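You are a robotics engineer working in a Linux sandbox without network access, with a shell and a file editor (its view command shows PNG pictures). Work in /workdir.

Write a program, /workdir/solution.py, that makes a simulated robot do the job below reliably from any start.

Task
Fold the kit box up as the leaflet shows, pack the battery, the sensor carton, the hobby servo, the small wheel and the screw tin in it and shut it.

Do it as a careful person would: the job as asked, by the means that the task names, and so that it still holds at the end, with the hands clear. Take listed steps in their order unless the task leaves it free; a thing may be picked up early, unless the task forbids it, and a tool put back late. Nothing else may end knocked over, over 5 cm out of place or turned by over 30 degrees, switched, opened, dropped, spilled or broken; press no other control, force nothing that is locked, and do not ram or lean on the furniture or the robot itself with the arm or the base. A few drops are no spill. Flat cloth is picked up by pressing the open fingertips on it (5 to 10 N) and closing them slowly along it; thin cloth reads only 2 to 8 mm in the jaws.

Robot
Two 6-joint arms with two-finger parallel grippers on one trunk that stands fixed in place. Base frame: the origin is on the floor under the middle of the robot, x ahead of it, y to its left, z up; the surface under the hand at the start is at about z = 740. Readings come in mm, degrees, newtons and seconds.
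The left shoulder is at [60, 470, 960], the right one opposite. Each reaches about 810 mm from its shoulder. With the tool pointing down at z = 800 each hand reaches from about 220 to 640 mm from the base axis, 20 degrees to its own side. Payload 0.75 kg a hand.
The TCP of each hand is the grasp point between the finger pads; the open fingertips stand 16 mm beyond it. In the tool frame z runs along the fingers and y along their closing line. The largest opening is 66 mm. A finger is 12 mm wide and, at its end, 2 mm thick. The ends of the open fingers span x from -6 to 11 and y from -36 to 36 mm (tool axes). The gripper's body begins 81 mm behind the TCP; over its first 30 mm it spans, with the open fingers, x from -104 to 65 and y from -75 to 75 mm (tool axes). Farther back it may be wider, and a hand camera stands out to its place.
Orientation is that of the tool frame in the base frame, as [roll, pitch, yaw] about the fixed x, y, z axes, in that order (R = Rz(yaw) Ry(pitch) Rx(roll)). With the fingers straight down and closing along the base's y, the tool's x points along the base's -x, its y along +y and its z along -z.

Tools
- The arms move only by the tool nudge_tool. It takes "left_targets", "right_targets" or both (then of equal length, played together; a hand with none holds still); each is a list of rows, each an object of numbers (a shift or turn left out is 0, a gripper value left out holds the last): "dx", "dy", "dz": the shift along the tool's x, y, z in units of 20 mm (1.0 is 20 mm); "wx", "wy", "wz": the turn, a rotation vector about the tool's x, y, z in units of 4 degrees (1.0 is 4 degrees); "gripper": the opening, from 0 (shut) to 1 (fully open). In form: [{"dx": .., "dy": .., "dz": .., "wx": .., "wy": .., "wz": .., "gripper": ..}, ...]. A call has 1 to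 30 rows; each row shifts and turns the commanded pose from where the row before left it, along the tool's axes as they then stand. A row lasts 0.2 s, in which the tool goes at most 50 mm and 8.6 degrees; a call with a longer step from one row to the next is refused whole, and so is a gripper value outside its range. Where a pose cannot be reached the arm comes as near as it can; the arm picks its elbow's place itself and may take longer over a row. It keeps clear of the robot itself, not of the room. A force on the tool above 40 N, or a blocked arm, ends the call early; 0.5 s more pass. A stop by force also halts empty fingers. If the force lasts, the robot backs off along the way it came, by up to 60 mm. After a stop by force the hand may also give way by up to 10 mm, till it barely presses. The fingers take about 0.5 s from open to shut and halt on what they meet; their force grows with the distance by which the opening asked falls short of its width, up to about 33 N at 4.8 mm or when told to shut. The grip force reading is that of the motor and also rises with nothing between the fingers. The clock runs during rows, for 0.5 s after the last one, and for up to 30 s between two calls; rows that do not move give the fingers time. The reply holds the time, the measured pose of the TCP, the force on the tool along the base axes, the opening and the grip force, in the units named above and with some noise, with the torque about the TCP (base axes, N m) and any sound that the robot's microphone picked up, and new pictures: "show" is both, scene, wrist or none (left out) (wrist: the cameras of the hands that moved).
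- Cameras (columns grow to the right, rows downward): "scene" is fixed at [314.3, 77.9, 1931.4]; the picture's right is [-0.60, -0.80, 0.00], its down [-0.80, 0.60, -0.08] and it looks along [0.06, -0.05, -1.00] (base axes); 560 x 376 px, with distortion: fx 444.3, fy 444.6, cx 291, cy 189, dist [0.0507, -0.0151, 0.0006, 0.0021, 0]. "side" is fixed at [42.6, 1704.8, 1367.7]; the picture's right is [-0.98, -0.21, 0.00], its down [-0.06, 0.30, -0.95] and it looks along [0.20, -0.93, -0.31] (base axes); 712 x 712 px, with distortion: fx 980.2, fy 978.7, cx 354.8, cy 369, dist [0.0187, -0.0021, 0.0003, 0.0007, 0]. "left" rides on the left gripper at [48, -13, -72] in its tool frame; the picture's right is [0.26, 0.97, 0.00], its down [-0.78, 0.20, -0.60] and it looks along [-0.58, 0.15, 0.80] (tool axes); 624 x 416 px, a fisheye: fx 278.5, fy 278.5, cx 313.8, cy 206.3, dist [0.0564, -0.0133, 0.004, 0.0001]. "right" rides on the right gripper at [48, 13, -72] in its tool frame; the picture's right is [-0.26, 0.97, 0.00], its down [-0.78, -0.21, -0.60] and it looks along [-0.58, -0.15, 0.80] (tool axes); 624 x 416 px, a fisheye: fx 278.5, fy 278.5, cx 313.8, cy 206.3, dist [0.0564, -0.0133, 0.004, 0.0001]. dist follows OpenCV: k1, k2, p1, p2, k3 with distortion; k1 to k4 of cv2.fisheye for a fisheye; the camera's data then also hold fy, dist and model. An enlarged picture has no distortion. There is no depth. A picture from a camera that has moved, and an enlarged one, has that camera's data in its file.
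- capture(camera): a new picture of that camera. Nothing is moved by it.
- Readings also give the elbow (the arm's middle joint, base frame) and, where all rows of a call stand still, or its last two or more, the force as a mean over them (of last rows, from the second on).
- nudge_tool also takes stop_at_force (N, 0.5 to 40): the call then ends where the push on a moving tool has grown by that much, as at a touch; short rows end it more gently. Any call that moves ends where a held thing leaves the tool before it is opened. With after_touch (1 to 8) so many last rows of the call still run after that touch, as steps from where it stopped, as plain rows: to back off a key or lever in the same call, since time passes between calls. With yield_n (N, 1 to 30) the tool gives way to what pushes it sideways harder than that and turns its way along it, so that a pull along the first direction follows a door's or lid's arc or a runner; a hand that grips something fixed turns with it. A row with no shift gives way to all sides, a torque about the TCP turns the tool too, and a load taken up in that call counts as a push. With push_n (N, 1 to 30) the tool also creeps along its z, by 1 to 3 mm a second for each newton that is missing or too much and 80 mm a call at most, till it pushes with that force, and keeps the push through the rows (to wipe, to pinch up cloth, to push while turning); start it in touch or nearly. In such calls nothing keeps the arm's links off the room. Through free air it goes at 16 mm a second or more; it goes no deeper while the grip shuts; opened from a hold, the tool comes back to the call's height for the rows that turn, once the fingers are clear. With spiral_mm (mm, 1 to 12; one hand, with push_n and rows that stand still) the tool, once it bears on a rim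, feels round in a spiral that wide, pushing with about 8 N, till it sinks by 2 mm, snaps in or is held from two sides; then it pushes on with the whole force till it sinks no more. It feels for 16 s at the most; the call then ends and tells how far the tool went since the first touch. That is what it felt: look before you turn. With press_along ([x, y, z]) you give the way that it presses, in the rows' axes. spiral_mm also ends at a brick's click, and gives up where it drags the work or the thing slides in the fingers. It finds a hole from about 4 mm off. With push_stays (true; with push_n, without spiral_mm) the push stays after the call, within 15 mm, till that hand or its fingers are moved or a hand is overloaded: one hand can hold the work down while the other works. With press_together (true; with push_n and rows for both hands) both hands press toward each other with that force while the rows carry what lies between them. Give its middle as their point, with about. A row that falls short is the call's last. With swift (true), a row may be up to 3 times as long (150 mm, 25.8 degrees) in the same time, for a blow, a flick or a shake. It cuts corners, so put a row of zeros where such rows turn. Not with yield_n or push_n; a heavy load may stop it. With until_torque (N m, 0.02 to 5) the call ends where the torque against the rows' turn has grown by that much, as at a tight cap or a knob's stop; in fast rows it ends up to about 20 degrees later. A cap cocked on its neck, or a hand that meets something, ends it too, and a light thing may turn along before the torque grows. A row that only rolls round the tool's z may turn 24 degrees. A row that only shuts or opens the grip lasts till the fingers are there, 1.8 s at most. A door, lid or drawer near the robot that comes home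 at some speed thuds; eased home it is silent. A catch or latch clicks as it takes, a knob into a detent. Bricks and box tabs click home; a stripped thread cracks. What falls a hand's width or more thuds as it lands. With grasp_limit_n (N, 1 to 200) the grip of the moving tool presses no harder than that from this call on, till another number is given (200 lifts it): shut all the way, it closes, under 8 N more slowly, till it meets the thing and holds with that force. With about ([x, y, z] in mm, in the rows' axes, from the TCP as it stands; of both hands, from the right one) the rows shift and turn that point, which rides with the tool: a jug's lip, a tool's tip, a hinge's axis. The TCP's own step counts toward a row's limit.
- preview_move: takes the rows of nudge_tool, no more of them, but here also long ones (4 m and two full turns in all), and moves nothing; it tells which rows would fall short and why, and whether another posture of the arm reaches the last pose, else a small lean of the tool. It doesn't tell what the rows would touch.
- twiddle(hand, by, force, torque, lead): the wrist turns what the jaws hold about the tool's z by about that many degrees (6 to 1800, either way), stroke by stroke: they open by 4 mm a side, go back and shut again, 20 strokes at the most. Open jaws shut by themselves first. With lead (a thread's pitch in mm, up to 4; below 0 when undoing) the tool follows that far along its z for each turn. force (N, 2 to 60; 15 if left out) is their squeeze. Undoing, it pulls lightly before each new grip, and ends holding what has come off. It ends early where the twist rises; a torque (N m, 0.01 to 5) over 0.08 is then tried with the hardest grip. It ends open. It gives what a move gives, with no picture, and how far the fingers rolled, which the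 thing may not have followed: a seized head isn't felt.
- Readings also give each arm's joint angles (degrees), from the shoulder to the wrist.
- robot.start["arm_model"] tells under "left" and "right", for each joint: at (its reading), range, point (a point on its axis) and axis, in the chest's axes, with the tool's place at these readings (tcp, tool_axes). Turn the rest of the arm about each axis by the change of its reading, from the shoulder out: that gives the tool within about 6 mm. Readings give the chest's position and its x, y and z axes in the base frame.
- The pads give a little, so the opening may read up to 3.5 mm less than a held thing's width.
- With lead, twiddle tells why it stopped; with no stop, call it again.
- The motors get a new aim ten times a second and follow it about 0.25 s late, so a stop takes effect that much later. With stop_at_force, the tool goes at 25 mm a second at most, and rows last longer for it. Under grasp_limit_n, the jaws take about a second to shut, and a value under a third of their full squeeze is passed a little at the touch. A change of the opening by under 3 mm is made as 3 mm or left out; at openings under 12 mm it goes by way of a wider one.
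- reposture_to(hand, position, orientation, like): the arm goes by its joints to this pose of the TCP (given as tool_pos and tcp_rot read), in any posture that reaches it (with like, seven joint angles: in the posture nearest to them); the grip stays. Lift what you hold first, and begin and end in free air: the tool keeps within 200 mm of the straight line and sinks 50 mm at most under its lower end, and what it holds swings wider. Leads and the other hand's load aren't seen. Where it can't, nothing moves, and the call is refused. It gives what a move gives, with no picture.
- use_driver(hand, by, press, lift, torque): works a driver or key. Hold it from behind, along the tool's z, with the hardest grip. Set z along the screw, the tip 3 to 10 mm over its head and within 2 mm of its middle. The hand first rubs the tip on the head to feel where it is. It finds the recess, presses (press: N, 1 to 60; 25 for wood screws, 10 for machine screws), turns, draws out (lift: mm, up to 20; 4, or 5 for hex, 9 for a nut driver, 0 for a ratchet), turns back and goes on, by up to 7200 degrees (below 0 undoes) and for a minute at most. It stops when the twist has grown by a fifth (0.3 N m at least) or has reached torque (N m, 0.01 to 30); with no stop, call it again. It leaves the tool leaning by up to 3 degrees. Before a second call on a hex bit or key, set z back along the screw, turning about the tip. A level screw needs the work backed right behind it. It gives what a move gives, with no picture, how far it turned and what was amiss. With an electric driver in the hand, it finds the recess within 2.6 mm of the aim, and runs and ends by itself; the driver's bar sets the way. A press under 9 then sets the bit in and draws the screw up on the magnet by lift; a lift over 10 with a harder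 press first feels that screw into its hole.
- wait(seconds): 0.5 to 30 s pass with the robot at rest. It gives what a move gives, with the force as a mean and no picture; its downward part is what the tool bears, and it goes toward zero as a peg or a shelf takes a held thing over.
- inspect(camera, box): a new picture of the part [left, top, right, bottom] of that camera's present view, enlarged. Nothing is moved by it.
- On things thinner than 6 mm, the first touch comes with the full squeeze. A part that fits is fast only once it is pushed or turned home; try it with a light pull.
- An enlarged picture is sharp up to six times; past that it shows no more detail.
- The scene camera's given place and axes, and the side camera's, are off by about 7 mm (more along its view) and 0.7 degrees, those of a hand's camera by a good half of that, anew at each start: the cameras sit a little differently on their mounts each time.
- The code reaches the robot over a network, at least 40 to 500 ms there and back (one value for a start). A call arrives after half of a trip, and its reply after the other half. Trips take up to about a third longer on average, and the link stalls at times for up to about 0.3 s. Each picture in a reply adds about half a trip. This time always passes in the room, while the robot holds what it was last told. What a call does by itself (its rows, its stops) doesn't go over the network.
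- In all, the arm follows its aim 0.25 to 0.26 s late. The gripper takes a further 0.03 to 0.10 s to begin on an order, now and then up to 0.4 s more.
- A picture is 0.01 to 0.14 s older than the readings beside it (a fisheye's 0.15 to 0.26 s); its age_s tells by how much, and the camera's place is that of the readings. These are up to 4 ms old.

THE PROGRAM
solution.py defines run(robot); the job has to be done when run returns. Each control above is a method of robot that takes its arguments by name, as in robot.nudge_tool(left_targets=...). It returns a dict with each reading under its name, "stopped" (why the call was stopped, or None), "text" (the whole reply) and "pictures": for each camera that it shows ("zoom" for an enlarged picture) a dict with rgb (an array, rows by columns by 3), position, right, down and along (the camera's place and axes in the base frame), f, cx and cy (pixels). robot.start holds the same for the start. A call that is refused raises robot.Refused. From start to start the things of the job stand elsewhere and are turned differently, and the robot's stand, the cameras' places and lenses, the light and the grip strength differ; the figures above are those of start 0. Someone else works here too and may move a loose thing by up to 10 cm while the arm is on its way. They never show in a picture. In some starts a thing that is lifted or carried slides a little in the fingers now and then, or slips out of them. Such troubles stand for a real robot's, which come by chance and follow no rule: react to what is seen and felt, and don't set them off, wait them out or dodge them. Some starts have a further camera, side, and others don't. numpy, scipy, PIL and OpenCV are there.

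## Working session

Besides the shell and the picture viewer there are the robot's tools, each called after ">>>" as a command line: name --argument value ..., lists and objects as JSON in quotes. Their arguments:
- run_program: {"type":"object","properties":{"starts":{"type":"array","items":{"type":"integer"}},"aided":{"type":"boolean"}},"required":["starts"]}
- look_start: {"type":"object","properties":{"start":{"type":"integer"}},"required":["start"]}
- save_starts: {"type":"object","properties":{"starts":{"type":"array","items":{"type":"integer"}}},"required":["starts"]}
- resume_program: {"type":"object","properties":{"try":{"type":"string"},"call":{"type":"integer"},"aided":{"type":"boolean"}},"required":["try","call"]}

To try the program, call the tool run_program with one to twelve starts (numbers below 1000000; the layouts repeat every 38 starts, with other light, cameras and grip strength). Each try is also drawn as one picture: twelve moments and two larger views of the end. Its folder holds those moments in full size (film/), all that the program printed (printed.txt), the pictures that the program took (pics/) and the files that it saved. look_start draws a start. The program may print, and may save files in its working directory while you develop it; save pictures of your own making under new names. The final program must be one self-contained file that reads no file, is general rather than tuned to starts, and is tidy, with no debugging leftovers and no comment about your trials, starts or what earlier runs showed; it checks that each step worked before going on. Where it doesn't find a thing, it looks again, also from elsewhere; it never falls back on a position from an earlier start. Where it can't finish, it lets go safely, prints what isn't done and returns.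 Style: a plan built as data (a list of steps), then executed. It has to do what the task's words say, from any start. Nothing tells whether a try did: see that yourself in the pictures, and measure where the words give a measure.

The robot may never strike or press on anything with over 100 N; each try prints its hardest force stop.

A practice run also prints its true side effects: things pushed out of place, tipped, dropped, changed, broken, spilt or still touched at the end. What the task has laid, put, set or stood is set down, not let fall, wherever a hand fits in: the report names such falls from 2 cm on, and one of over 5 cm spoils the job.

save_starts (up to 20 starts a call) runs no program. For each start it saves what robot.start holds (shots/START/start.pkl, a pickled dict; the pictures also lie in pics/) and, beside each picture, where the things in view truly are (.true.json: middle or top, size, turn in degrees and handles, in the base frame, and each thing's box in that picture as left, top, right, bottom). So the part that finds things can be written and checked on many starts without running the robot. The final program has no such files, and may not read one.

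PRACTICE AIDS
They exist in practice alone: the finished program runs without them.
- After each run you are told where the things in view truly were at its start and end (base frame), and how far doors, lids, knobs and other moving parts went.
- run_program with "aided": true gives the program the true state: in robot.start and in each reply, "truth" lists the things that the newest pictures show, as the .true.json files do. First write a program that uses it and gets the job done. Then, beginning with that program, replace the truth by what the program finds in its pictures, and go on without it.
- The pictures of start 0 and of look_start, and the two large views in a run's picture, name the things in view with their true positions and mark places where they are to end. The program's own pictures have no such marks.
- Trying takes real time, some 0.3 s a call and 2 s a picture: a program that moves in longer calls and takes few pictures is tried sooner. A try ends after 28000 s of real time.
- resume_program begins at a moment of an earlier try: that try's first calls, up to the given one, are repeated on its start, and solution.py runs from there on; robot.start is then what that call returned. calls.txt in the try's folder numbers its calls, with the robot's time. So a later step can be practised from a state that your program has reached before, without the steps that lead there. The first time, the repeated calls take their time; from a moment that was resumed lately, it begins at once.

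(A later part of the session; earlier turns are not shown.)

```bash
cd /workdir && cat dev/harness.py dev/fake.py dev/fakeall.sh dev/o.sh dev/sum.py dev/off.py
```

```text
# ================================================================ dev harness (not in the final program)
import json, pickle, time, os, traceback
from PIL import Image
np.set_printoptions(precision=1, suppress=True, linewidth=200)
_out = open('out.txt', 'w')
def say(*a): print(*a, file=_out, flush=True)
NAMES = {'front': 'front wall', 'top': 'wall top', 'inner': 'inner wall', 'back': 'back wall', 'lid': 'lid', 'flap': 'lid flap'}
for _s, _w in ((1, 'right'), (-1, 'left')):
    NAMES.update({('side', _s): _w + ' side', ('front ear', _s): _w + ' front ear', ('back ear', _s): _w + ' back ear', ('wing', _s): _w + ' lid wing'})
def short(name): return name if isinstance(name, str) else ('R' if name[1] > 0 else 'L') + ''.join(w[0] for w in name[0].split())
class Spy:
    def __init__(s, robot, n=0):
        s._r = robot; s.start = robot.start; s.Refused = robot.Refused; s.n = n; s.truth = {}; s.fresh = set(); s.log = open('log.jsonl', 'w'); s.note(robot.start); s.last = robot.start; s.tag = ''; s.peak = 0
    def note(s, r):
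        if r.get('truth'):
            s.fresh = {t['name'] for t in r['truth']}
            s.truth.update({t['name']: t for t in r['truth']})
    def __getattr__(s, name):
        def f(**k):
            s.n += 1
            try: r = getattr(s._r, name)(**k)
            except s.Refused as e:
                say(s.n, 'REFUSED', name, e); raise
            s.note(r)
            if 'clock' in r: s.last = r
            d = {a: b for a, b in r.items() if a not in ('pictures', 'text')}
            d['n'] = s.n; d['call'] = name; d['tag'] = s.tag; d['pics'] = list(r.get('pictures') or [])
            if not d['pics']: d.pop('truth', None)
            s.log.write(json.dumps(d, default=str) + '\n'); s.log.flush()
            odd = {a: b for a, b in d.items() if not a.startswith(('left_', 'right_', 'chest', 'clock', 'truth', 'n', 'call', 'tag', 'pics', 'stop')) and 'joints allow' not in a and b and name not in ('inspect', 'capture')}
            if odd: say(s.n, '!!', str(odd)[:200])
            return r
        return f
    def true(s, c):
        n = 'kit box ' + NAMES[c]; return '%.0f' % s.truth[n]['now'] if n in s.fresh else '?'
    def folds(s): return ' '.join('%s=%s' % (short(c), s.true(c)) for c in NAMES if s.true(c) not in ('?', '0', '-0'))
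def pack(o):
    t = type(o).__name__
    if t == 'Arm': return ('@arm', o.name)
    if t == 'Hands': return ('@hands', {a.name: dict(a.__dict__) for a in o.arms}, o.clicks)
    if t == 'Item': return ('@item', o.name, o.at, o.score)
    if t in ('Box', 'View'): return ('@' + t, {k: pack(v) for k, v in o.__dict__.items() if k not in ('rgb', 'red', 'blueness', 'hidden')})
    if isinstance(o, dict): return {pack(k): pack(v) for k, v in o.items()}
    if isinstance(o, (list, tuple)): return type(o)(pack(v) for v in o)
    return o
def save(job, i):
    spy = job.hands.robot
    pickle.dump((spy.n, i, spy.truth, {k: pack(v) for k, v in job.__dict__.items()}), open('ck_%d.pkl' % spy.n, 'wb'))
def load(robot, path):
    n, i, truth, d = pickle.load(open('/workdir/runs/' + path, 'rb'))
    spy = Spy(robot, n); spy.truth = {**truth, **spy.truth}
    hands = Hands.__new__(Hands); hands.robot = spy; hands.reply = robot.start; hands.clicks = d['hands'][2]
    for name, a in d['hands'][1].items():
        arm = Arm.__new__(Arm); arm.__dict__.update(a); setattr(hands, name, arm)
    hands.arms = hands.left, hands.right
    def un(o):
        if isinstance(o, tuple) and o and isinstance(o[0], str) and o[0].startswith('@'):
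            if o[0] == '@arm': return getattr(hands, o[1])
            if o[0] == '@hands': return hands
            if o[0] == '@item':
                x, = [it for it in make_items() if it.name == o[1]]; x.at, x.score = o[2:]; return x
            c = globals()[o[0][1:]]; x = c.__new__(c); x.__dict__.update({k: un(v) for k, v in o[1].items()}); return x
        if isinstance(o, dict): return {un(k): un(v) for k, v in o.items()}
        if isinstance(o, (list, tuple)): return type(o)(un(v) for v in o)
        return o
    job = Dev.__new__(Dev); job.__dict__.update({k: un(v) for k, v in d.items()})
    return job, i
def overlay(view, box, name):
    im = cv2.resize((255 * (view.rgb / 255) ** .7).astype('u1'), None, fx=1.5, fy=1.5, interpolation=cv2.INTER_LINEAR)
    rims = visible_rims(view, box)
    if rims:
        good, e = colour_edges(view, *rims[2:], 2.5)
        for a, b, g in zip(rims[2], e, good): cv2.circle(im, tuple(int(c) for c in np.round((a * 1.5 + .25) * 4)), 6, (0, 255, 0) if g and np.linalg.norm(a - b) < 2 else (255, 0, 0), -1, cv2.LINE_AA, 2)
    Image.fromarray(im).save(name, quality=85)
_track = track; _shares = []
def track(*a, **k):
    r = _track(*a, **k); _shares.append(r); return r
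_seen = [None]
class Dev(Job):
    def view(s, arm, way=None, height=110):
        v = _seen[0] = super().view(arm, way, height); spy = s.hands.robot
        pickle.dump((pack(s.box), [(pack(v), cv2.imencode('.png', v.rgb.astype('u1'))[1])], None, spy.truth, spy.fresh), open('v%03d.pkl' % spy.n, 'wb'))
        return v
    def look(s, arm, way=None, creases=(), folds=None, height=110):
        spy = s.hands.robot; _shares.clear(); score = -99; _seen[0] = None
        try:
            score = super().look(arm, way, creases, folds, height); return score
        finally:
            if _seen[0]:
                t = spy.truth.get('kit box'); b = s.box
                say(spy.n, ' look', arm.name[0], b.at, 'err', np.r_[b.at[:2] - t['centre'][:2], wrap(b.at[2] - t['yaw'])] if t else '', 'share %.2f/%d' % (_shares[-1], len(_shares)), 's%.0f' % score if folds else '', ' '.join('%s=%.0f(%s)' % (short(c), b.fold[c], spy.true(c)) for c in creases), '|', spy.folds() if len(creases) else '')
                overlay(_seen[0], b, 'o%03d.jpg' % spy.n)
    def tell(s, tag):
        b = s.box
        say(s.hands.robot.n, '  ', tag, ' | '.join('%s %s F%s w%.0f' % (a.name[0], b.local(a.tip()).round().astype(int), (a.force @ b.R).round().astype(int), a.width) for a in s.hands.arms))
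    def move(s, arm, ways, height=None, **k):
        try: super().move(arm, ways, height, **k)
        finally:
            if arm.push.any() or k.get('grasp_limit_n'): s.tell('miss %s' % ((arm.tip() - arm.goal[0]) @ s.box.R))
            if PEEK and height is None: s.peek('m', *PEEK)
    def items_now(s, items):
        T = s.hands.robot.truth
        for it in items:
            say(s.hands.robot.n, ' item', it.name, it.at, '%.2f' % it.score, 'true', T[it.name]['centre'] if it.name in T else None, T[it.name]['yaw'] if it.name in T else None)
    def search(s, items, scene): super().search(items, scene); s.items_now(items)
    def spot(s, item): arm = super().spot(item); s.items_now([item]); return arm
    def overview(s):
        v = super().overview(); Image.fromarray(v.rgb.astype('u1')).save('s%03d.jpg' % s.hands.robot.n); return v
    def let_go(s):
        s.peek('trouble'); super().let_go()
    def peek(s, tag, at=(0, 30, 25), half=220):
        spy = s.hands.robot
        if not spy.truth: return
        cam = 'side' if 'side' in FIXED else 'scene'
        v = FIXED[cam]; P = s.box.point(at); u = v.project(P); k = half * v.f[0] / np.linalg.norm(P - v.p); W, H = v.size
        box = [int(max(0, u[0] - k)), int(max(0, u[1] - k * H / W)), int(min(W, u[0] + k)), int(min(H, u[1] + k * H / W))]
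        if box[2] - box[0] < 20 or box[3] - box[1] < 20: return
        im = spy.inspect(camera=cam, box=box)['pictures']['zoom']['rgb']
        Image.fromarray((255 * (im / 255.) ** .7).astype('u1')).save('p%03d_%s.jpg' % (spy.n, tag), quality=90)
        say(spy.n, '  peek', tag, spy.folds())
FIXED = {}
PEEK = None
def run(robot):
    global RESUME
    def off(path):
        d = pickle.load(open('/workdir/runs/' + path, 'rb'))[3]['hands'][1]
        return sum(np.linalg.norm(d[a]['reading'][0] - robot.start[a + '_tool_pos']) for a in d)
    if RESUME and robot.start['clock'] > 1:
        RESUME = min(RESUME.split(','), key=off)
        job, first = load(robot, RESUME); FIXED.update(pickle.load(open('/workdir/runs/' + RESUME.split('/')[0] + '/fixed.pkl', 'rb')))
        for c, d in FIXED.items(): FIXED[c] = View.__new__(View); FIXED[c].__dict__.update(d[1])
    else:
        job, first = Dev(Spy(robot)), 0; FIXED.update({c: View(p) for c, p in robot.start['pictures'].items() if c in ('scene', 'side')})
    pickle.dump(pack(FIXED), open('fixed.pkl', 'wb'))
    spy = job.hands.robot
    try:
        for i, (label, step, *args) in list(enumerate(PLAN))[first:LAST]:
            save(job, i); spy.tag = label; say(spy.n, '== %d %s t=%.0f' % (i, label, spy.last['clock']))
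            def logged(job, *args):
                try: getattr(job, step.__name__)(*args)
                except Failed as e:
                    say(spy.n, 'TROUBLE', e, [f.name for f in traceback.extract_tb(e.__traceback__)][1:]); job.tell('at'); raise
            if not attempt(job, label, logged, *args):
                say(spy.n, 'GAVE UP', label); return
        save(job, i + 1); job.let_go(); say(spy.n, 'DONE t=%.0f' % spy.last['clock'])
    except Exception:
        say('CRASH', traceback.format_exc())
# kinematic check of the whole plan on the 38 layouts: reach, joint limits, gaps between the hands, hands vs items
exec(open('/workdir/dev/off.py').read())
for f in sorted(glob.glob('/workdir/src/[g-h]_*.py')): exec(open(f).read())
src = open('/workdir/dev/fold2.py').read(); exec(src[:src.index('class Cut')])
import traceback
def links(arm, q):
    p, R, P, A = arm.chain(q); return np.vstack([P[2] + np.outer(np.linspace(0, 1, 8), P[4] - P[2])]), p, R
class FakeHands(Hands):
    def __init__(s, robot): super().__init__(robot); s.worst = {}; s.tag = ''; s.t = 0; s.job = None
    def note(s, key, v, lim):
        if v < lim:
            k = (s.tag, key); s.worst[k] = min(s.worst.get(k, 1e9), v)
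            if os.environ.get('V'): print('   ', s.tag, key, int(v), *[(a.name[0], s.job.box.local(a.tip()).astype(int), (a.pose()[1][:, 0] @ s.job.box.R).round(1)) for a in s.arms])
    def call(s, tool, **k):
        s.t += k.get('seconds', 0) + .5
    def swing(s, arm, p, R, like):
        q = arm.ik(p, R, like)
        if q is None or not arm.allowed(q): raise Failed('swing')
        arm.q = q; arm.goal = p, R; arm.push = np.zeros(3); s.t += 3
    def play(s, tracks, **k):
        n = max(map(len, tracks.values())); s.t += n * .2 + .9 * np.ceil(n / 30)
        for i in range(n):
            for arm, tr in tracks.items():
                arm.q, arm.grip, arm.push = tr[min(i, len(tr) - 1)]; arm.width = arm.grip
                if arm.grip == 0 and s.job.gripped.get(arm): arm.width = s.job.gripped[arm]
                elif arm.grip and i == n - 1: s.job.gripped.pop(arm, None)
                s.note(arm.name + ' q5', arm.q[4], 12); s.note(arm.name + ' q3', arm.q[2], 24)
            if i % 2 and i < n - 1: continue
            (fa, pa, Ra), (fb, pb, Rb) = links(s.left, s.left.q), links(s.right, s.right.q)
            if np.linalg.norm(pa - pb) < 450:
                A = hand_points(s.left, pa, Ra, s.left.width); B = hand_points(s.right, pb, Rb, s.right.width)
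                s.note('gap', min(hand_gap(s.left, pa, Ra, s.left.width, B), hand_gap(s.right, pb, Rb, s.right.width, A), hand_gap(s.left, pa, Ra, 0, fb, False) - 25, hand_gap(s.right, pb, Rb, 0, fa, False) - 25), 15)
            for arm in tracks:
                p, R = arm.pose()
                if p[2] < TABLE + 26:
                    for it in s.job.items.values():
                        if it.name not in s.tag and 'room' not in s.tag and 'pack' not in s.tag and 'shut' not in s.tag: s.note('item ' + it.name, min(np.linalg.norm((p + e * R[:, 1] * arm.width / 2 - it.at)[:2]) for e in (1, -1)) - it.radius, 10)
class FakeJob(Job):
    def __init__(s, robot, T):
        super().__init__(robot); s.hands = FakeHands(robot); s.hands.job = s; s.T = T; s.gripped = {}; s.log = []
    def view(s, arm, way=None, height=110):
        if way is not None: s.move(arm, arm.eased(Way(way.p, way.R, OPENING, dwell=1)), height)
    def look(s, arm, way=None, creases=(), folds=None, height=110):
        s.view(arm, way, height); return 20
    def survey(s):
        b = s.T['kit box']; s.box.at = vec(*b['centre'][:2], b['yaw'])
        s.near = 1 if cosd(s.box.at[2]) < 0 else -1; s.front, s.rear = s.hands.arms[::s.near]; s.work_x = np.clip(s.box.point(0, 83, 0)[0], 372, 410)
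        s.table = Plan(View(s.hands.robot.start['pictures']['scene']), *TOP, 10., 0).maps['table'] > .6
        xs = np.flatnonzero(s.table[:, 20:-20].sum(1) > 12); s.table[xs[0]:xs[0] + 38, 8:-12] = True; s.log.append('x %d edge %d' % (s.work_x, xs[0] * 10 - 150))
        for n, it in s.items.items():
            t = s.T[n]; it.at = vec(*t['centre'][:2], t['yaw'] + 90 * (n == 'hobby servo')); it.find = lambda *a, it=it: (it.at.copy(), 1.)
        s.hands.move({arm: arm.route(Way(vec(300, arm.side * 380, 990), aim(-Z, -X), OPENING), 150) for arm in s.hands.arms})
    def free_place(s, item, arm, k):
        p = super().free_place(item, arm, k); s.log.append('%s %s->%s' % (item.name.split()[-1], item.at[:2].astype(int), p[:2].astype(int))); return p
    def move(s, arm, ways, height=None, **k):
        if k.get('grasp_limit_n') == 25: s.gripped[arm] = s.cur.width - 1
        if k.get('grasp_limit_n') == 200: s.gripped[arm] = 8
        if isinstance(ways, list) and any(abs(w.push[2] + 27) < .1 for w in ways) and 'inner' in s.hands.tag: s.hands.clicks += 2
        super().move(arm, ways, height, **k)
    def grasp(s, item): s.cur = item; return super().grasp(item)
class R_: Refused = KeyError
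for i in ([int(a) for a in sys.argv[1:]] or range(38)):
    r = R_(); r.start = pickle.load(open(f'/workdir/shots/{i}/start.pkl', 'rb')); job = FakeJob(r, util.truth(i)); times = []
    try:
        for label, step, *args in PLAN:
            job.hands.tag = label; t = job.hands.t; getattr(job, step.__name__)(*args); times.append(int(job.hands.t - t))
    except Failed as e: print(i, 'FAILED', label, e, [l.lineno for l in traceback.extract_tb(e.__traceback__)])
    print(i, '%ds' % job.hands.t, '; '.join(job.log), '||', '; '.join('%s: %s %.0f' % (*k, v) for k, v in job.hands.worst.items()), flush=True)
    if len(sys.argv) == 2: print(times)
cd /workdir; (python3 dev/fake.py $(seq 0 2 37) > tmp/f0.txt & python3 dev/fake.py $(seq 1 2 37) > tmp/f1.txt; wait); grep -h FAILED tmp/f[01].txt | cut -c1-200; cat tmp/f[01].txt | grep -v FAILED | sed 's/.*|| //' | tr ';' '\n' | sed 's/^ //' | sort | uniq -c; echo moves $(cat tmp/f[01].txt | grep -o -- '->' | wc -l)
#!/bin/bash
# o.sh RUN [from step] [to step]: the log without the static angles
awk -v a="${2:-0}" -v b="${3:-99}" '/^[0-9]+ == /{on=($3>=a && $3<=b)} on' /workdir/runs/$1/out.txt | sed -E 's/ (top|inner)=[-0-9]+ (inner)=[-0-9]+ / /; s/ [LR]fe=(89|90|91)( |$)/ /g; s/ front=(89|90)( |$)/ /; s/ [LR]s=(89|90|91)( |$)/ /g; s/  +/ /g; s/\[ /[/g' | cut -c1-230
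import sys, re, glob, os, numpy as np
runs = sys.argv[1:]
for r in runs:
    for d in sorted(glob.glob('/workdir/runs/%s*' % r)):
        L = open(d + '/out.txt').read().splitlines(); out = []; cur = None; errs = []
        for l in L:
            m = re.search(r'err \[(.*?)\]', l)
            if m: errs.append([float(x) for x in m[1].split()])
        med = np.median(errs, 0) if errs else 0
        for l in L:
            m = re.match(r'(\d+) == (\d+) .* t=(\d+)', l)
            if m: cur = ['%s@%s:' % (m[2], m[1])]; out.append(cur); step = int(m[2]); continue
            if cur is None: continue
            if ' look ' in l:
                m = re.search(r'err \[(.*?)\]', l)
                if m:
                    e = np.array([float(x) for x in m[1].split()]) - med
                    if np.abs(e[:2]).max() > 5.5 or abs(e[2]) > 2: cur.append('ERR%s' % e.round().astype(int))
                sh = float(re.search(r'share (\S+)/', l)[1])
                if sh < .55: cur.append('SHARE%.2f' % sh)
                f = re.findall(r'(\w+)=(-?\d+)\((-?\d+|\?)\)', l)
                if f and step not in (7,):
                    n, a, t = f[0]; cur.append(a if t == '?' or abs(int(a) - int(t)) < 5 else '%s(%s!)' % (a, t))
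                    if step in (8, 9, 22) and len(f) > 1: cur[-1] += '/%s' % f[1][1]
                elif step in (2, 12, 16): cur.append('.')
            elif ' miss ' in l:
                e = np.array([float(x) for x in re.search(r'miss \[(.*?)\]', l)[1].split()])
                if np.abs(e).max() > 10.5: cur.append('miss%s' % e.round().astype(int))
            elif 'TROUBLE' in l or 'GAVE' in l or 'CRASH' in l or 'REFUSED' in l or 'Error' in l: cur.append('<<%s>>' % l[:150])
            elif '!!' in l: cur.append(re.sub(r"[{}']", '', l.split('!!')[1])[:60])
            elif 'DONE' in l: cur.append(l.split(' ', 1)[1])
        print(os.path.basename(d), ' '.join(' '.join(c) for c in out if len(c) > 1).replace('[ ', '[').replace('  ', ' '))
import sys, pickle, glob, json, os, time, numpy as np, cv2
sys.path.insert(0, '/workdir/dev'); import util
for f in sorted(glob.glob('/workdir/src/[a-f]_*.py')): exec(open(f).read())
np.set_printoptions(precision=1, suppress=True, linewidth=200)
def hand_shots():
    for f in sorted(glob.glob('/workdir/runs/054_*/k*.pkl')):
        pic, v, T = pickle.load(open(f, 'rb'))
        if v is None: continue
        view = View(pic); view.p, view.R = v[1]['p'], v[1]['R']
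        yield f, view, os.path.basename(f)[5:-4].replace('_', ' '), T
NAMES = {'front': 'front wall', 'top': 'wall top', 'inner': 'inner wall', 'back': 'back wall', 'lid': 'lid', 'flap': 'lid flap'}
for s, w in ((1, 'right'), (-1, 'left')):
    NAMES.update({('side', s): w + ' side', ('front ear', s): w + ' front ear', ('back ear', s): w + ' back ear', ('wing', s): w + ' lid wing'})
def saved(f):
    b, views, creases, T, fresh = pickle.load(open(f, 'rb'))
    box = Box(0, 0, 0); box.__dict__.update(b[1]); out = []
    for d, rgb in views:
        if rgb.ndim < 3: rgb = cv2.imdecode(rgb, 1)
        d = d[1]; pic = dict(position=d['p'], right=d['R'][:, 0], down=d['R'][:, 1], along=d['R'][:, 2], f=d['f'][0], fy=d['f'][1], cx=d['c'][0], cy=d['c'][1], model=d['model'], dist=d['k'], rgb=rgb)
        v = View(pic); v.rgb = rgb.astype(np.float32); v.red = v.rgb[..., 0].copy(); out.append(v)
    true = {k: T['kit box ' + n]['now'] for k, n in NAMES.items() if 'kit box ' + n in fresh}
    return box, out, creases, true, T
def overlay(view, box):
    from PIL import Image
    im = cv2.resize((255 * (view.rgb / 255) ** .7).astype('u1'), None, fx=2, fy=2, interpolation=cv2.INTER_LINEAR)
    rims = visible_rims(view, box)
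    if rims:
        good, e = colour_edges(view, *rims[2:], 2.5)
        for a, b, g in zip(rims[2], e, good): cv2.circle(im, tuple(int(c) for c in np.round((a * 2 + .5) * 4)), 7, (0, 255, 0) if g and np.linalg.norm(a - b) < 1.5 else (255, 0, 0), -1, cv2.LINE_AA, 2)
    return Image.fromarray(im)
def short(name): return name if isinstance(name, str) else ('R' if name[1] > 0 else 'L') + name[0].replace(' ', '_')
```

```bash
cd /workdir && cat src/c_cam.py src/d_box.py
```

```text
# ---------------------------------------------------------------- pictures

class View:
    """One picture with its lens and its place; p and R may be replaced by better values."""

    def __init__(self, pic):
        self.p = np.array(pic['position'], float)
        self.R = nearest_rotation(np.column_stack([pic['right'], pic['down'], pic['along']]))
        self.f, self.c = vec(pic['f'], pic.get('fy', pic['f'])), vec(pic['cx'], pic['cy'])
        self.model, self.k = pic.get('model'), pic.get('dist')
        self.rgb = cv2.GaussianBlur(pic['rgb'].astype(np.float32), (0, 0), .7)
        self.size = vec(*pic['rgb'].shape[1::-1])
        red, blue = self.rgb[..., 0], self.rgb[..., 2]
        self.red, self.blueness = red.copy(), (blue - red) / (blue + red + 20)
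        dark = (self.rgb.max(2) < .3 * np.percentile(red, 97)) & (blue < 1.25 * red + 4)
        dark = cv2.morphologyEx(dark.astype(np.float32), cv2.MORPH_OPEN, np.ones((9, 9)))
        self.hidden = cv2.dilate(dark, np.ones((11, 11)))
        self.arm = None
        self.table_hue, self.table_level = self.table_colour()

    def table_colour(self):
        """Hue and brightness of the blue table, as logarithms."""
        xs, ys = np.meshgrid(np.arange(250, 700, 12.), np.arange(-560, 560, 12.))
        P = np.c_[xs.ravel(), ys.ravel(), np.full(xs.size, TABLE)]
        uv = self.project(P)
        log = np.log(self.sample(self.rgb, uv)[self.inside(uv) & (unit(P - self.p) @ self.R[:, 2] > .3)] + 6)
        if len(log) < 20:
            return vec(-.23, .27), 4.
        blue = log[:, 2] - log[:, 0]
        log = log[blue >= np.percentile(blue, 92) - .2]
        return np.median(log[:, ::2] - log[:, 1:2], 0), np.median(log[:, 1])

    def lens(self, Q):
        """Pixels of points given in the camera's axes."""
        k = self.k
        if self.model == 'fisheye':
            r = np.hypot(Q[..., 0], Q[..., 1]) + 1e-9
            t = np.arctan2(r, Q[..., 2])
            m = Q[..., :2] * (t * np.polyval([k[3], k[2], k[1], k[0], 1], t * t) / r)[..., None]
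        else:
            m = Q[..., :2] / np.maximum(Q[..., 2:], 1e-6)
            if self.model:
                x, y = m[..., 0], m[..., 1]
                r2 = np.minimum(x * x + y * y, 2)
                g = np.polyval([k[4], k[1], k[0], 1], r2)
                m = np.stack([x * g + 2 * k[2] * x * y + k[3] * (r2 + 2 * x * x),
                              y * g + 2 * k[3] * x * y + k[2] * (r2 + 2 * y * y)], -1)
        return m * self.f + self.c

    def project(self, P):
        return self.lens((P - self.p) @ self.R)

    def rays(self, uv):
        uv = np.array(uv, float).reshape(-1, 2)
        m = (uv - self.c) / self.f
        if self.model == 'fisheye':
            d, k = np.linalg.norm(m, axis=1) + 1e-9, self.k
            t = d
            for _ in range(8):
                t = d / np.polyval([k[3], k[2], k[1], k[0], 1], t * t)
            return np.c_[m * (np.sin(t) / d)[:, None], np.cos(t)] @ self.R.T
        Q = np.c_[m, np.ones(len(m))]
        for _ in range(6):
            Q[:, :2] += (uv - self.lens(Q)) / self.f
        return unit(Q) @ self.R.T

    def on_level(self, uv, z):
        d = self.rays(uv)
        return self.p + d * ((z - self.p[2]) / np.minimum(d[:, 2], -1e-3))[:, None]

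    def inside(self, uv, rim=3):
        return np.all((uv > rim) & (uv < self.size - 1 - rim), axis=-1)

    def sample(self, image, uv):
        flat = uv.reshape(len(uv), -1, 2).astype(np.float32)
        out = cv2.remap(image, flat[..., 0], flat[..., 1], cv2.INTER_LINEAR, borderValue=0)
        return out.reshape(uv.shape[:-1] + image.shape[2:])

    def ride_on(self, arm):
        """Notes the arm's state and the camera's given place in the tool's axes."""
        tcp, R = arm.reading
        self.arm, self.q, self.width = arm, arm.q.copy(), arm.width
        self.seat = R.T @ (self.p - tcp) - TIP, R.T @ self.R
        self.place()
        self.hide_fingers()
        return self

    def hide_fingers(self):
        p, R = self.in_tool(self.arm.mount)
        for side in (1, -1):
            rings = [[(x, side * (self.width / 2 + y), -h) for x in (-7 - .35 * h, 7 + .3 * h) for y in (-1, 4 + .42 * h)]
                     for h in (-2, 15, 30, 42, 52, 60, 68)]
            pixels = self.lens((np.array(rings) - p) @ R).astype(np.int32)
            for pair in zip(pixels, pixels[1:]):
                cv2.fillConvexPoly(self.hidden, cv2.convexHull(np.vstack(pair)), 1)

    def in_tool(self, mount):
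        D = rot(mount[3:])
        return D @ self.seat[0] + mount[:3], D @ self.seat[1]

    def place(self):
        (p, R), (cp, cR) = self.arm.fk(self.q), self.in_tool(self.arm.mount)
        self.p, self.R = p + R @ cp, R @ cR

    def across(self, P, along, outward):
        """Pixels of edge points and the picture's direction across the edge, pointing outward."""
        u = self.project(P)
        t = self.project(P + along * .5) - u
        n = unit(np.c_[t[:, 1], -t[:, 0]])
        return u, n * np.sign(((self.project(P + outward * .5) - u) * n).sum(1))[:, None]


def card_edges(view, u, n, reach):
    """Looks across each edge point for the step from white card to blue table."""
    s = np.arange(-reach - 4, reach + 4.1, .5)
    uv = u[:, None] + s[None, :, None] * n[:, None]
    red, blue = view.sample(view.red, uv), view.sample(view.blueness, uv)
    i, k = np.arange(8, len(s) - 8), np.arange(len(u))
    before, step, after = (red[:, i - 2 + d] - red[:, i + 2 + d] for d in (-1, 0, 1))
    good = ((np.maximum(blue[:, i + 5], blue[:, i + 8]) > blue[:, i - 6] + .1) & (red[:, i - 6] > 50)
            & (step > .12 * red[:, i - 6]) & (step >= before) & (step >= after))
    score = np.where(good, np.log(np.maximum(step, 1)) - np.abs(s[i]) / reach, -9)
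    j = score.argmax(1)
    a, b, c = before[k, j], step[k, j], after[k, j]
    off = s[i[j]] + .25 * (c - a) / np.maximum(2 * b - a - c, 1e-3)
    return (score[k, j] > -9) & view.inside(u), u + off[:, None] * n


def finger_lines(width):
    """Points, directions and inner points of the fingers' silhouette near their tips (from TIP)."""
    P, T, inner = [], [], []
    for s in (1, -1):
        near, far, back = (vec(x, s * (width / 2 + e), 16.88) for x, e in ((8.2, .12), (-1.54, .12), (8.2, 2.55)))
        for a, b, parts in ((near, far, np.linspace(.2, .8, 5)),
                            (far, far + 40 * vec(-.35, s * .09, -1), np.linspace(.08, 1, 10)),
                            (back, back + 30 * vec(.21, s * .42, -1), np.linspace(.1, 1, 10))):
            for t in parts:
                P.append(a + t * (b - a))
                T.append(unit(b - a))
                inner.append(vec(0, s * (width / 2 + 3), 0))
    return np.array(P) - TIP, np.array(T), np.array(inner) - TIP


def fit_mount(views):
    """How a hand's camera sits on its mount, from the outline of the open fingers."""
    def pixels(view, mount, P):
        p, R = view.in_tool(mount)
        return view.lens((P - p) @ R)

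    mount = np.zeros(6)
    for reach in (25, 25, 15, 8, 4, 3):
        found = []
        for view in views:
            P, T, inner = finger_lines(view.width)
            u = pixels(view, mount, P)
            t = pixels(view, mount, P + T) - u
            n = unit(np.c_[t[:, 1], -t[:, 0]])
            n *= np.sign(((u - pixels(view, mount, inner)) * n).sum(1))[:, None]
            s = np.arange(-reach - 3, reach + 3.1, .5)
            light = view.sample(view.rgb, u[:, None] + s[None, :, None] * n[:, None]).max(2)
            i, k, root = np.arange(6, len(s) - 6), np.arange(len(u)), np.sqrt(light)
            step = np.where(light[:, i - 5] < 90, root[:, i + 2] - root[:, i - 2], 0)
            j = step.argmax(1)
            slope = np.stack([light[k, i[j] + d + 1] - light[k, i[j] + d - 1] for d in range(-4, 5)], 1).clip(0)
            off = s[i[j]] + .5 * (slope @ np.arange(-4, 5)) / (slope.sum(1) + 1e-6)
            good = step[k, j] > 1.5
            found.append((view, P[good], (u + off[:, None] * n)[good], n[good]))

        def misses(m):
            edge = [((pixels(v, m, P) - u) * n).sum(1) / max(.4, reach / 6) for v, P, u, n in found]
            return np.r_[np.concatenate(edge) / np.sqrt(len(views)), m[:3] / 6, m[3:] / .4]

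        mount = least_squares(misses, mount, loss='soft_l1', f_scale=.5).x
    return mount


# ---------------------------------------------------------------- the kit box
# Box axes: origin on the table under the floor's middle, y toward the lid, z up.

CARD = 2.8
SIDE, END, EAR, WALL = 91.6, 96.6, 93.2, 53.0
ROLL, LID_END, WING = 156.3, 332.4, 87.0


def mirrored(half):
    return np.array(list(half) + [(-x, y) for x, y in half[::-1]], float)


def make_panels():
    """name: (parent, point on the crease, direction away from it, outline when flat)."""
    panels = {
        'floor': (None, None, None, mirrored([(SIDE, -END), (SIDE, END)])),
        'front': ('floor', (0, -END), (0, -1), mirrored([(92.3, -END - WALL), (92.3, -101.7), (90.8, -END)])),
        'top': ('front', (0, -END - WALL), (0, -1), mirrored([(87.9, -ROLL), (88.3, -END - WALL)])),
        'inner': ('top', (0, -ROLL), (0, -1), mirrored(
            [(33, -206.4), (35.7, -209.4), (65.7, -209.4), (68.5, -206.4), (84.9, -206.4), (87.9, -ROLL)])),
        'back': ('floor', (0, END), (0, 1), mirrored([(90.8, END), (90.8, END + WALL)])),
        'lid': ('back', (0, END + WALL), (0, 1), mirrored([(WING, END + WALL), (WING, LID_END)])),
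        'flap': ('lid', (0, LID_END), (0, 1), mirrored([(81.6, LID_END), (69.7, 375.8)]))}
    ear = np.array([(94.5, EAR), (141.6, EAR), (141.6, 132), (131.5, 152.4), (94.5, 152.4)])
    wall = np.array([(SIDE, -EAR), (143.3, -EAR), (143.3, EAR), (SIDE, EAR)])
    wing = np.array([(WING, 155.8), (95, 157.6), (103, 162.8), (113, 173.4), (122.3, 187.5), (131, 204.8),
                     (131.4, 307.4), (WING, 325)])
    for s in (1, -1):
        panels['side', s] = 'floor', (s * SIDE, 0), (s, 0), (wall * (s, 1))[::s]
        panels['front ear', s] = ('side', s), (0, -EAR), (0, -1), (ear * (s, -1))[::-s]
        panels['back ear', s] = ('side', s), (0, EAR), (0, 1), (ear * (s, 1))[::s]
        panels['wing', s] = 'lid', (s * WING, 0), (s, 0), (wing * (s, 1))[::s]
    return panels


PANELS = make_panels()
SLOTS = [np.array([(x - 18.5, -92), (x - 18.5, -87.2), (x + 18.5, -87.2), (x + 18.5, -92)]) for x in (50.1, -50.1)]


def in_outline(outline, xy):
    """Which of the points lie inside a polygon."""
    a, b = outline[:, None], np.roll(outline, -1, 0)[:, None]
    spans = (a[..., 1] > xy[:, 1]) != (b[..., 1] > xy[:, 1])
    at = a[..., 0] + (xy[:, 1] - a[..., 1]) * (b[..., 0] - a[..., 0]) / (b[..., 1] - a[..., 1] + 1e-9)
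    return (spans & (xy[:, 0] < at)).sum(0) % 2 == 1


def edge_points(outline, step=5.0):
    """Points along an outline with their outward directions."""
    P, N = [], []
    for a, b in zip(outline, np.roll(outline, -1, 0)):
        length = np.linalg.norm(b - a)
        if length > 9:
            t = (b - a) / length
            for s in np.linspace(3, length - 3, max(1, int(length / step))):
                P.append(a + s * t)
                N.append((t[1], -t[0]))
    return np.array(P), np.array(N)


def blank_rim():
    """Points on the upper rim of the flat blank where the table shows beside it."""
    P, N = map(np.vstack, zip(*[edge_points(o) for o in [p[3] for p in PANELS.values()] + SLOTS]))
    free = ~np.any([in_outline(p[3], P + 4 * N) for p in PANELS.values()], 0)
    free |= np.any([in_outline(o, P + N) for o in SLOTS], 0)
    return np.c_[P, np.full(len(P), CARD)][free], np.c_[N, np.zeros(len(N))][free]


RIM, RIM_OUT = blank_rim()


class Box:
    """Where the box lies and how far each crease is folded."""

    def __init__(self, x, y, yaw):
        self.at = vec(x, y, yaw)
        self.fold = {name: 0.0 for name in PANELS}

    @property
    def R(self):
        return rot(Z * self.at[2])

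    @property
    def origin(self):
        return vec(self.at[0], self.at[1], TABLE)

    def point(self, *p):
        return np.asarray(p[0] if len(p) == 1 else p, float) @ self.R.T + self.origin

    def local(self, P):
        return (P - self.origin) @ self.R

    def moved(self, at):
        other = Box(*at)
        other.fold = dict(self.fold)
        return other

    def outlines(self):
        """Each panel's corners as they now stand, in box axes."""
        return [np.c_[panel[3], np.full(len(panel[3]), CARD / 2)] @ R.T + t
                for panel, (R, t) in zip(PANELS.values(), self.frames().values())]

    def frames(self):
        """For each panel the turn and shift from its flat place to its folded one, in box axes."""
        out = {}
        for name, (parent, crease, away, _) in PANELS.items():
            if parent is None:
                out[name] = np.eye(3), np.zeros(3)
                continue
            R, t = out[parent]
            D, pivot = rot(vec(away[1], -away[0], 0) * self.fold[name]), vec(*crease, CARD / 2)
            out[name] = R @ D, R @ (pivot - D @ pivot) + t
        return out


def find_box(view, box, yaws, cell=4.0):
    """Puts the box where its shape best matches what is white in a picture from above; returns the match (0 to 1)."""
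    xs, ys = np.arange(-150, 1000, cell), np.arange(-700, 700, cell)
    grid = np.stack(np.broadcast_arrays(xs[:, None], ys[None], TABLE + CARD), -1)
    uv = view.project(grid)
    rgb, blue = view.sample(view.rgb, uv), view.sample(view.blueness, uv)
    on_top = (grid[..., 0] > 230) & (grid[..., 0] < 700) & (np.abs(grid[..., 1]) < 550) & (rgb.max(2) > 25)
    split = np.mean(np.percentile(blue[on_top], [12, 75]))
    table = (blue > split) & (rgb[..., 2] > rgb[..., 1])
    near = cv2.blur(rgb[..., 2] * table, (61, 61)) / (cv2.blur(table.astype(np.float32), (61, 61)) + 1e-3)
    white = ~table & (rgb.min(2) > .6 * rgb.max(2)) & (rgb.max(2) > near)
    shown = (white.astype(np.float32) - table).astype(np.float32)
    half, best = int(330 / cell), (-np.inf,)
    for yaw in yaws:
        R, shape = rot(Z * yaw)[:2, :2], np.zeros((2 * half + 1,) * 2, np.uint8)
        for outline in box.outlines():
            corners = ((outline[:, :2] - (0, 83)) @ R.T / cell + half)[:, ::-1]
            cv2.fillPoly(shape, [np.round(corners * 16).astype(np.int32)], 1, shift=4)
        ring = cv2.dilate(shape, np.ones((9, 9), np.uint8)) - shape
        core = cv2.erode(shape, np.ones((9, 9), np.uint8))
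        pattern = shape - .8 * core - ring.astype(np.float32)
        score = cv2.matchTemplate(shown, pattern.astype(np.float32), cv2.TM_CCORR) / np.abs(pattern).sum()
        i, j = np.unravel_index(score.argmax(), score.shape)
        if score[i, j] > best[0]:
            best = score[i, j], vec(xs[i + half], ys[j + half]) - R @ (0, 83), yaw
    box.at = vec(*best[1], best[2])
    return best[0]


class Sight:
    """A camera's place in box axes as found from edge points, and how sure it is."""

    def __init__(self, view, box, P, u, n):
        self.view, self.count = view, len(P)
        self.p, self.R = box.local(view.p), box.R.T @ view.R

        def edge(x):
            return ((view.lens((P - self.p - x[:3]) @ (rot(x[3:]) @ self.R)) - u) * n).sum(1)

        J = np.column_stack([edge(e * .01) - edge(e * 0) for e in np.eye(6)]) / .01
        doubt = np.linalg.inv(J.T @ J + 1e-3 * np.eye(6)) + np.diag([.7 ** 2] * 3 + [.2 ** 2] * 3)
        self.weights = np.linalg.cholesky(np.linalg.inv(doubt)).T

    def miss(self, box):
        self.view.place()
        return np.r_[box.local(self.view.p) - self.p, rotvec(box.R.T @ self.view.R @ self.R.T)]


def fit_view(view, box, reaches, spread):
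    """Moves a view until the flat blank's rim lies on the picture's; returns the edge points found."""
    P, N = box.point(RIM), RIM_OUT @ box.R.T
    p0, R0, x = view.p, view.R, np.zeros(6)
    pivot = p0 if view.arm is None else view.arm.fk(view.q)[0]

    def put(x):
        view.p, view.R = pivot + rot(x[3:]) @ (p0 - pivot) + x[:3], rot(x[3:]) @ R0

    def misses(x):
        put(x)
        edge = ((view.project(P[good]) - u[good]) * n[good]).sum(1)
        return np.r_[edge / max(.4, reach / 5), x[:3] / spread[0], x[3:] / spread[1]]

    for reach in reaches:
        guess, n = view.across(P, np.cross(N, Z), N)
        good, u = card_edges(view, guess, n, reach)
        x = least_squares(misses, x, loss='cauchy', x_scale=[1, 1, 1, .3, .3, .3]).x
        put(x)
    good &= np.abs(((view.project(P) - u) * n).sum(1)) < .8
    return Sight(view, box, RIM[good], u[good], n[good])


def calibrate(box, sights):
    """Fits the arms' joint offsets and the blank's place to what the hands' cameras saw of it."""
    arms = list({sight.view.arm: None for sight in sights})
    at0, mounts = box.at.copy(), [arm.mount.copy() for arm in arms]
    spread = np.r_[[1.2, 1.2, 1.2, 2.5, 2.5, 2.5], [.1, .25, .5, .5], [1.5] * 3, [.7] * 3, [.3] * 3]

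    def misses(x):
        box.at = at0 + x[:3]
        for arm, mount, y in zip(arms, mounts, x[3:].reshape(-1, 19)):
            arm.offset, arm.droop, arm.shift, arm.mount = y[:6], np.r_[0, y[6:10], 0], y[10:13], mount + y[13:]
        return np.concatenate([x / np.r_[30, 30, 2, np.tile(spread, len(arms))]]
                              + [sight.weights @ sight.miss(box) for sight in sights])

    fit = least_squares(misses, np.zeros(3 + 19 * len(arms)), loss='soft_l1', f_scale=2, max_nfev=15)
    return np.sqrt(np.mean(misses(fit.x)[len(fit.x):] ** 2))
```

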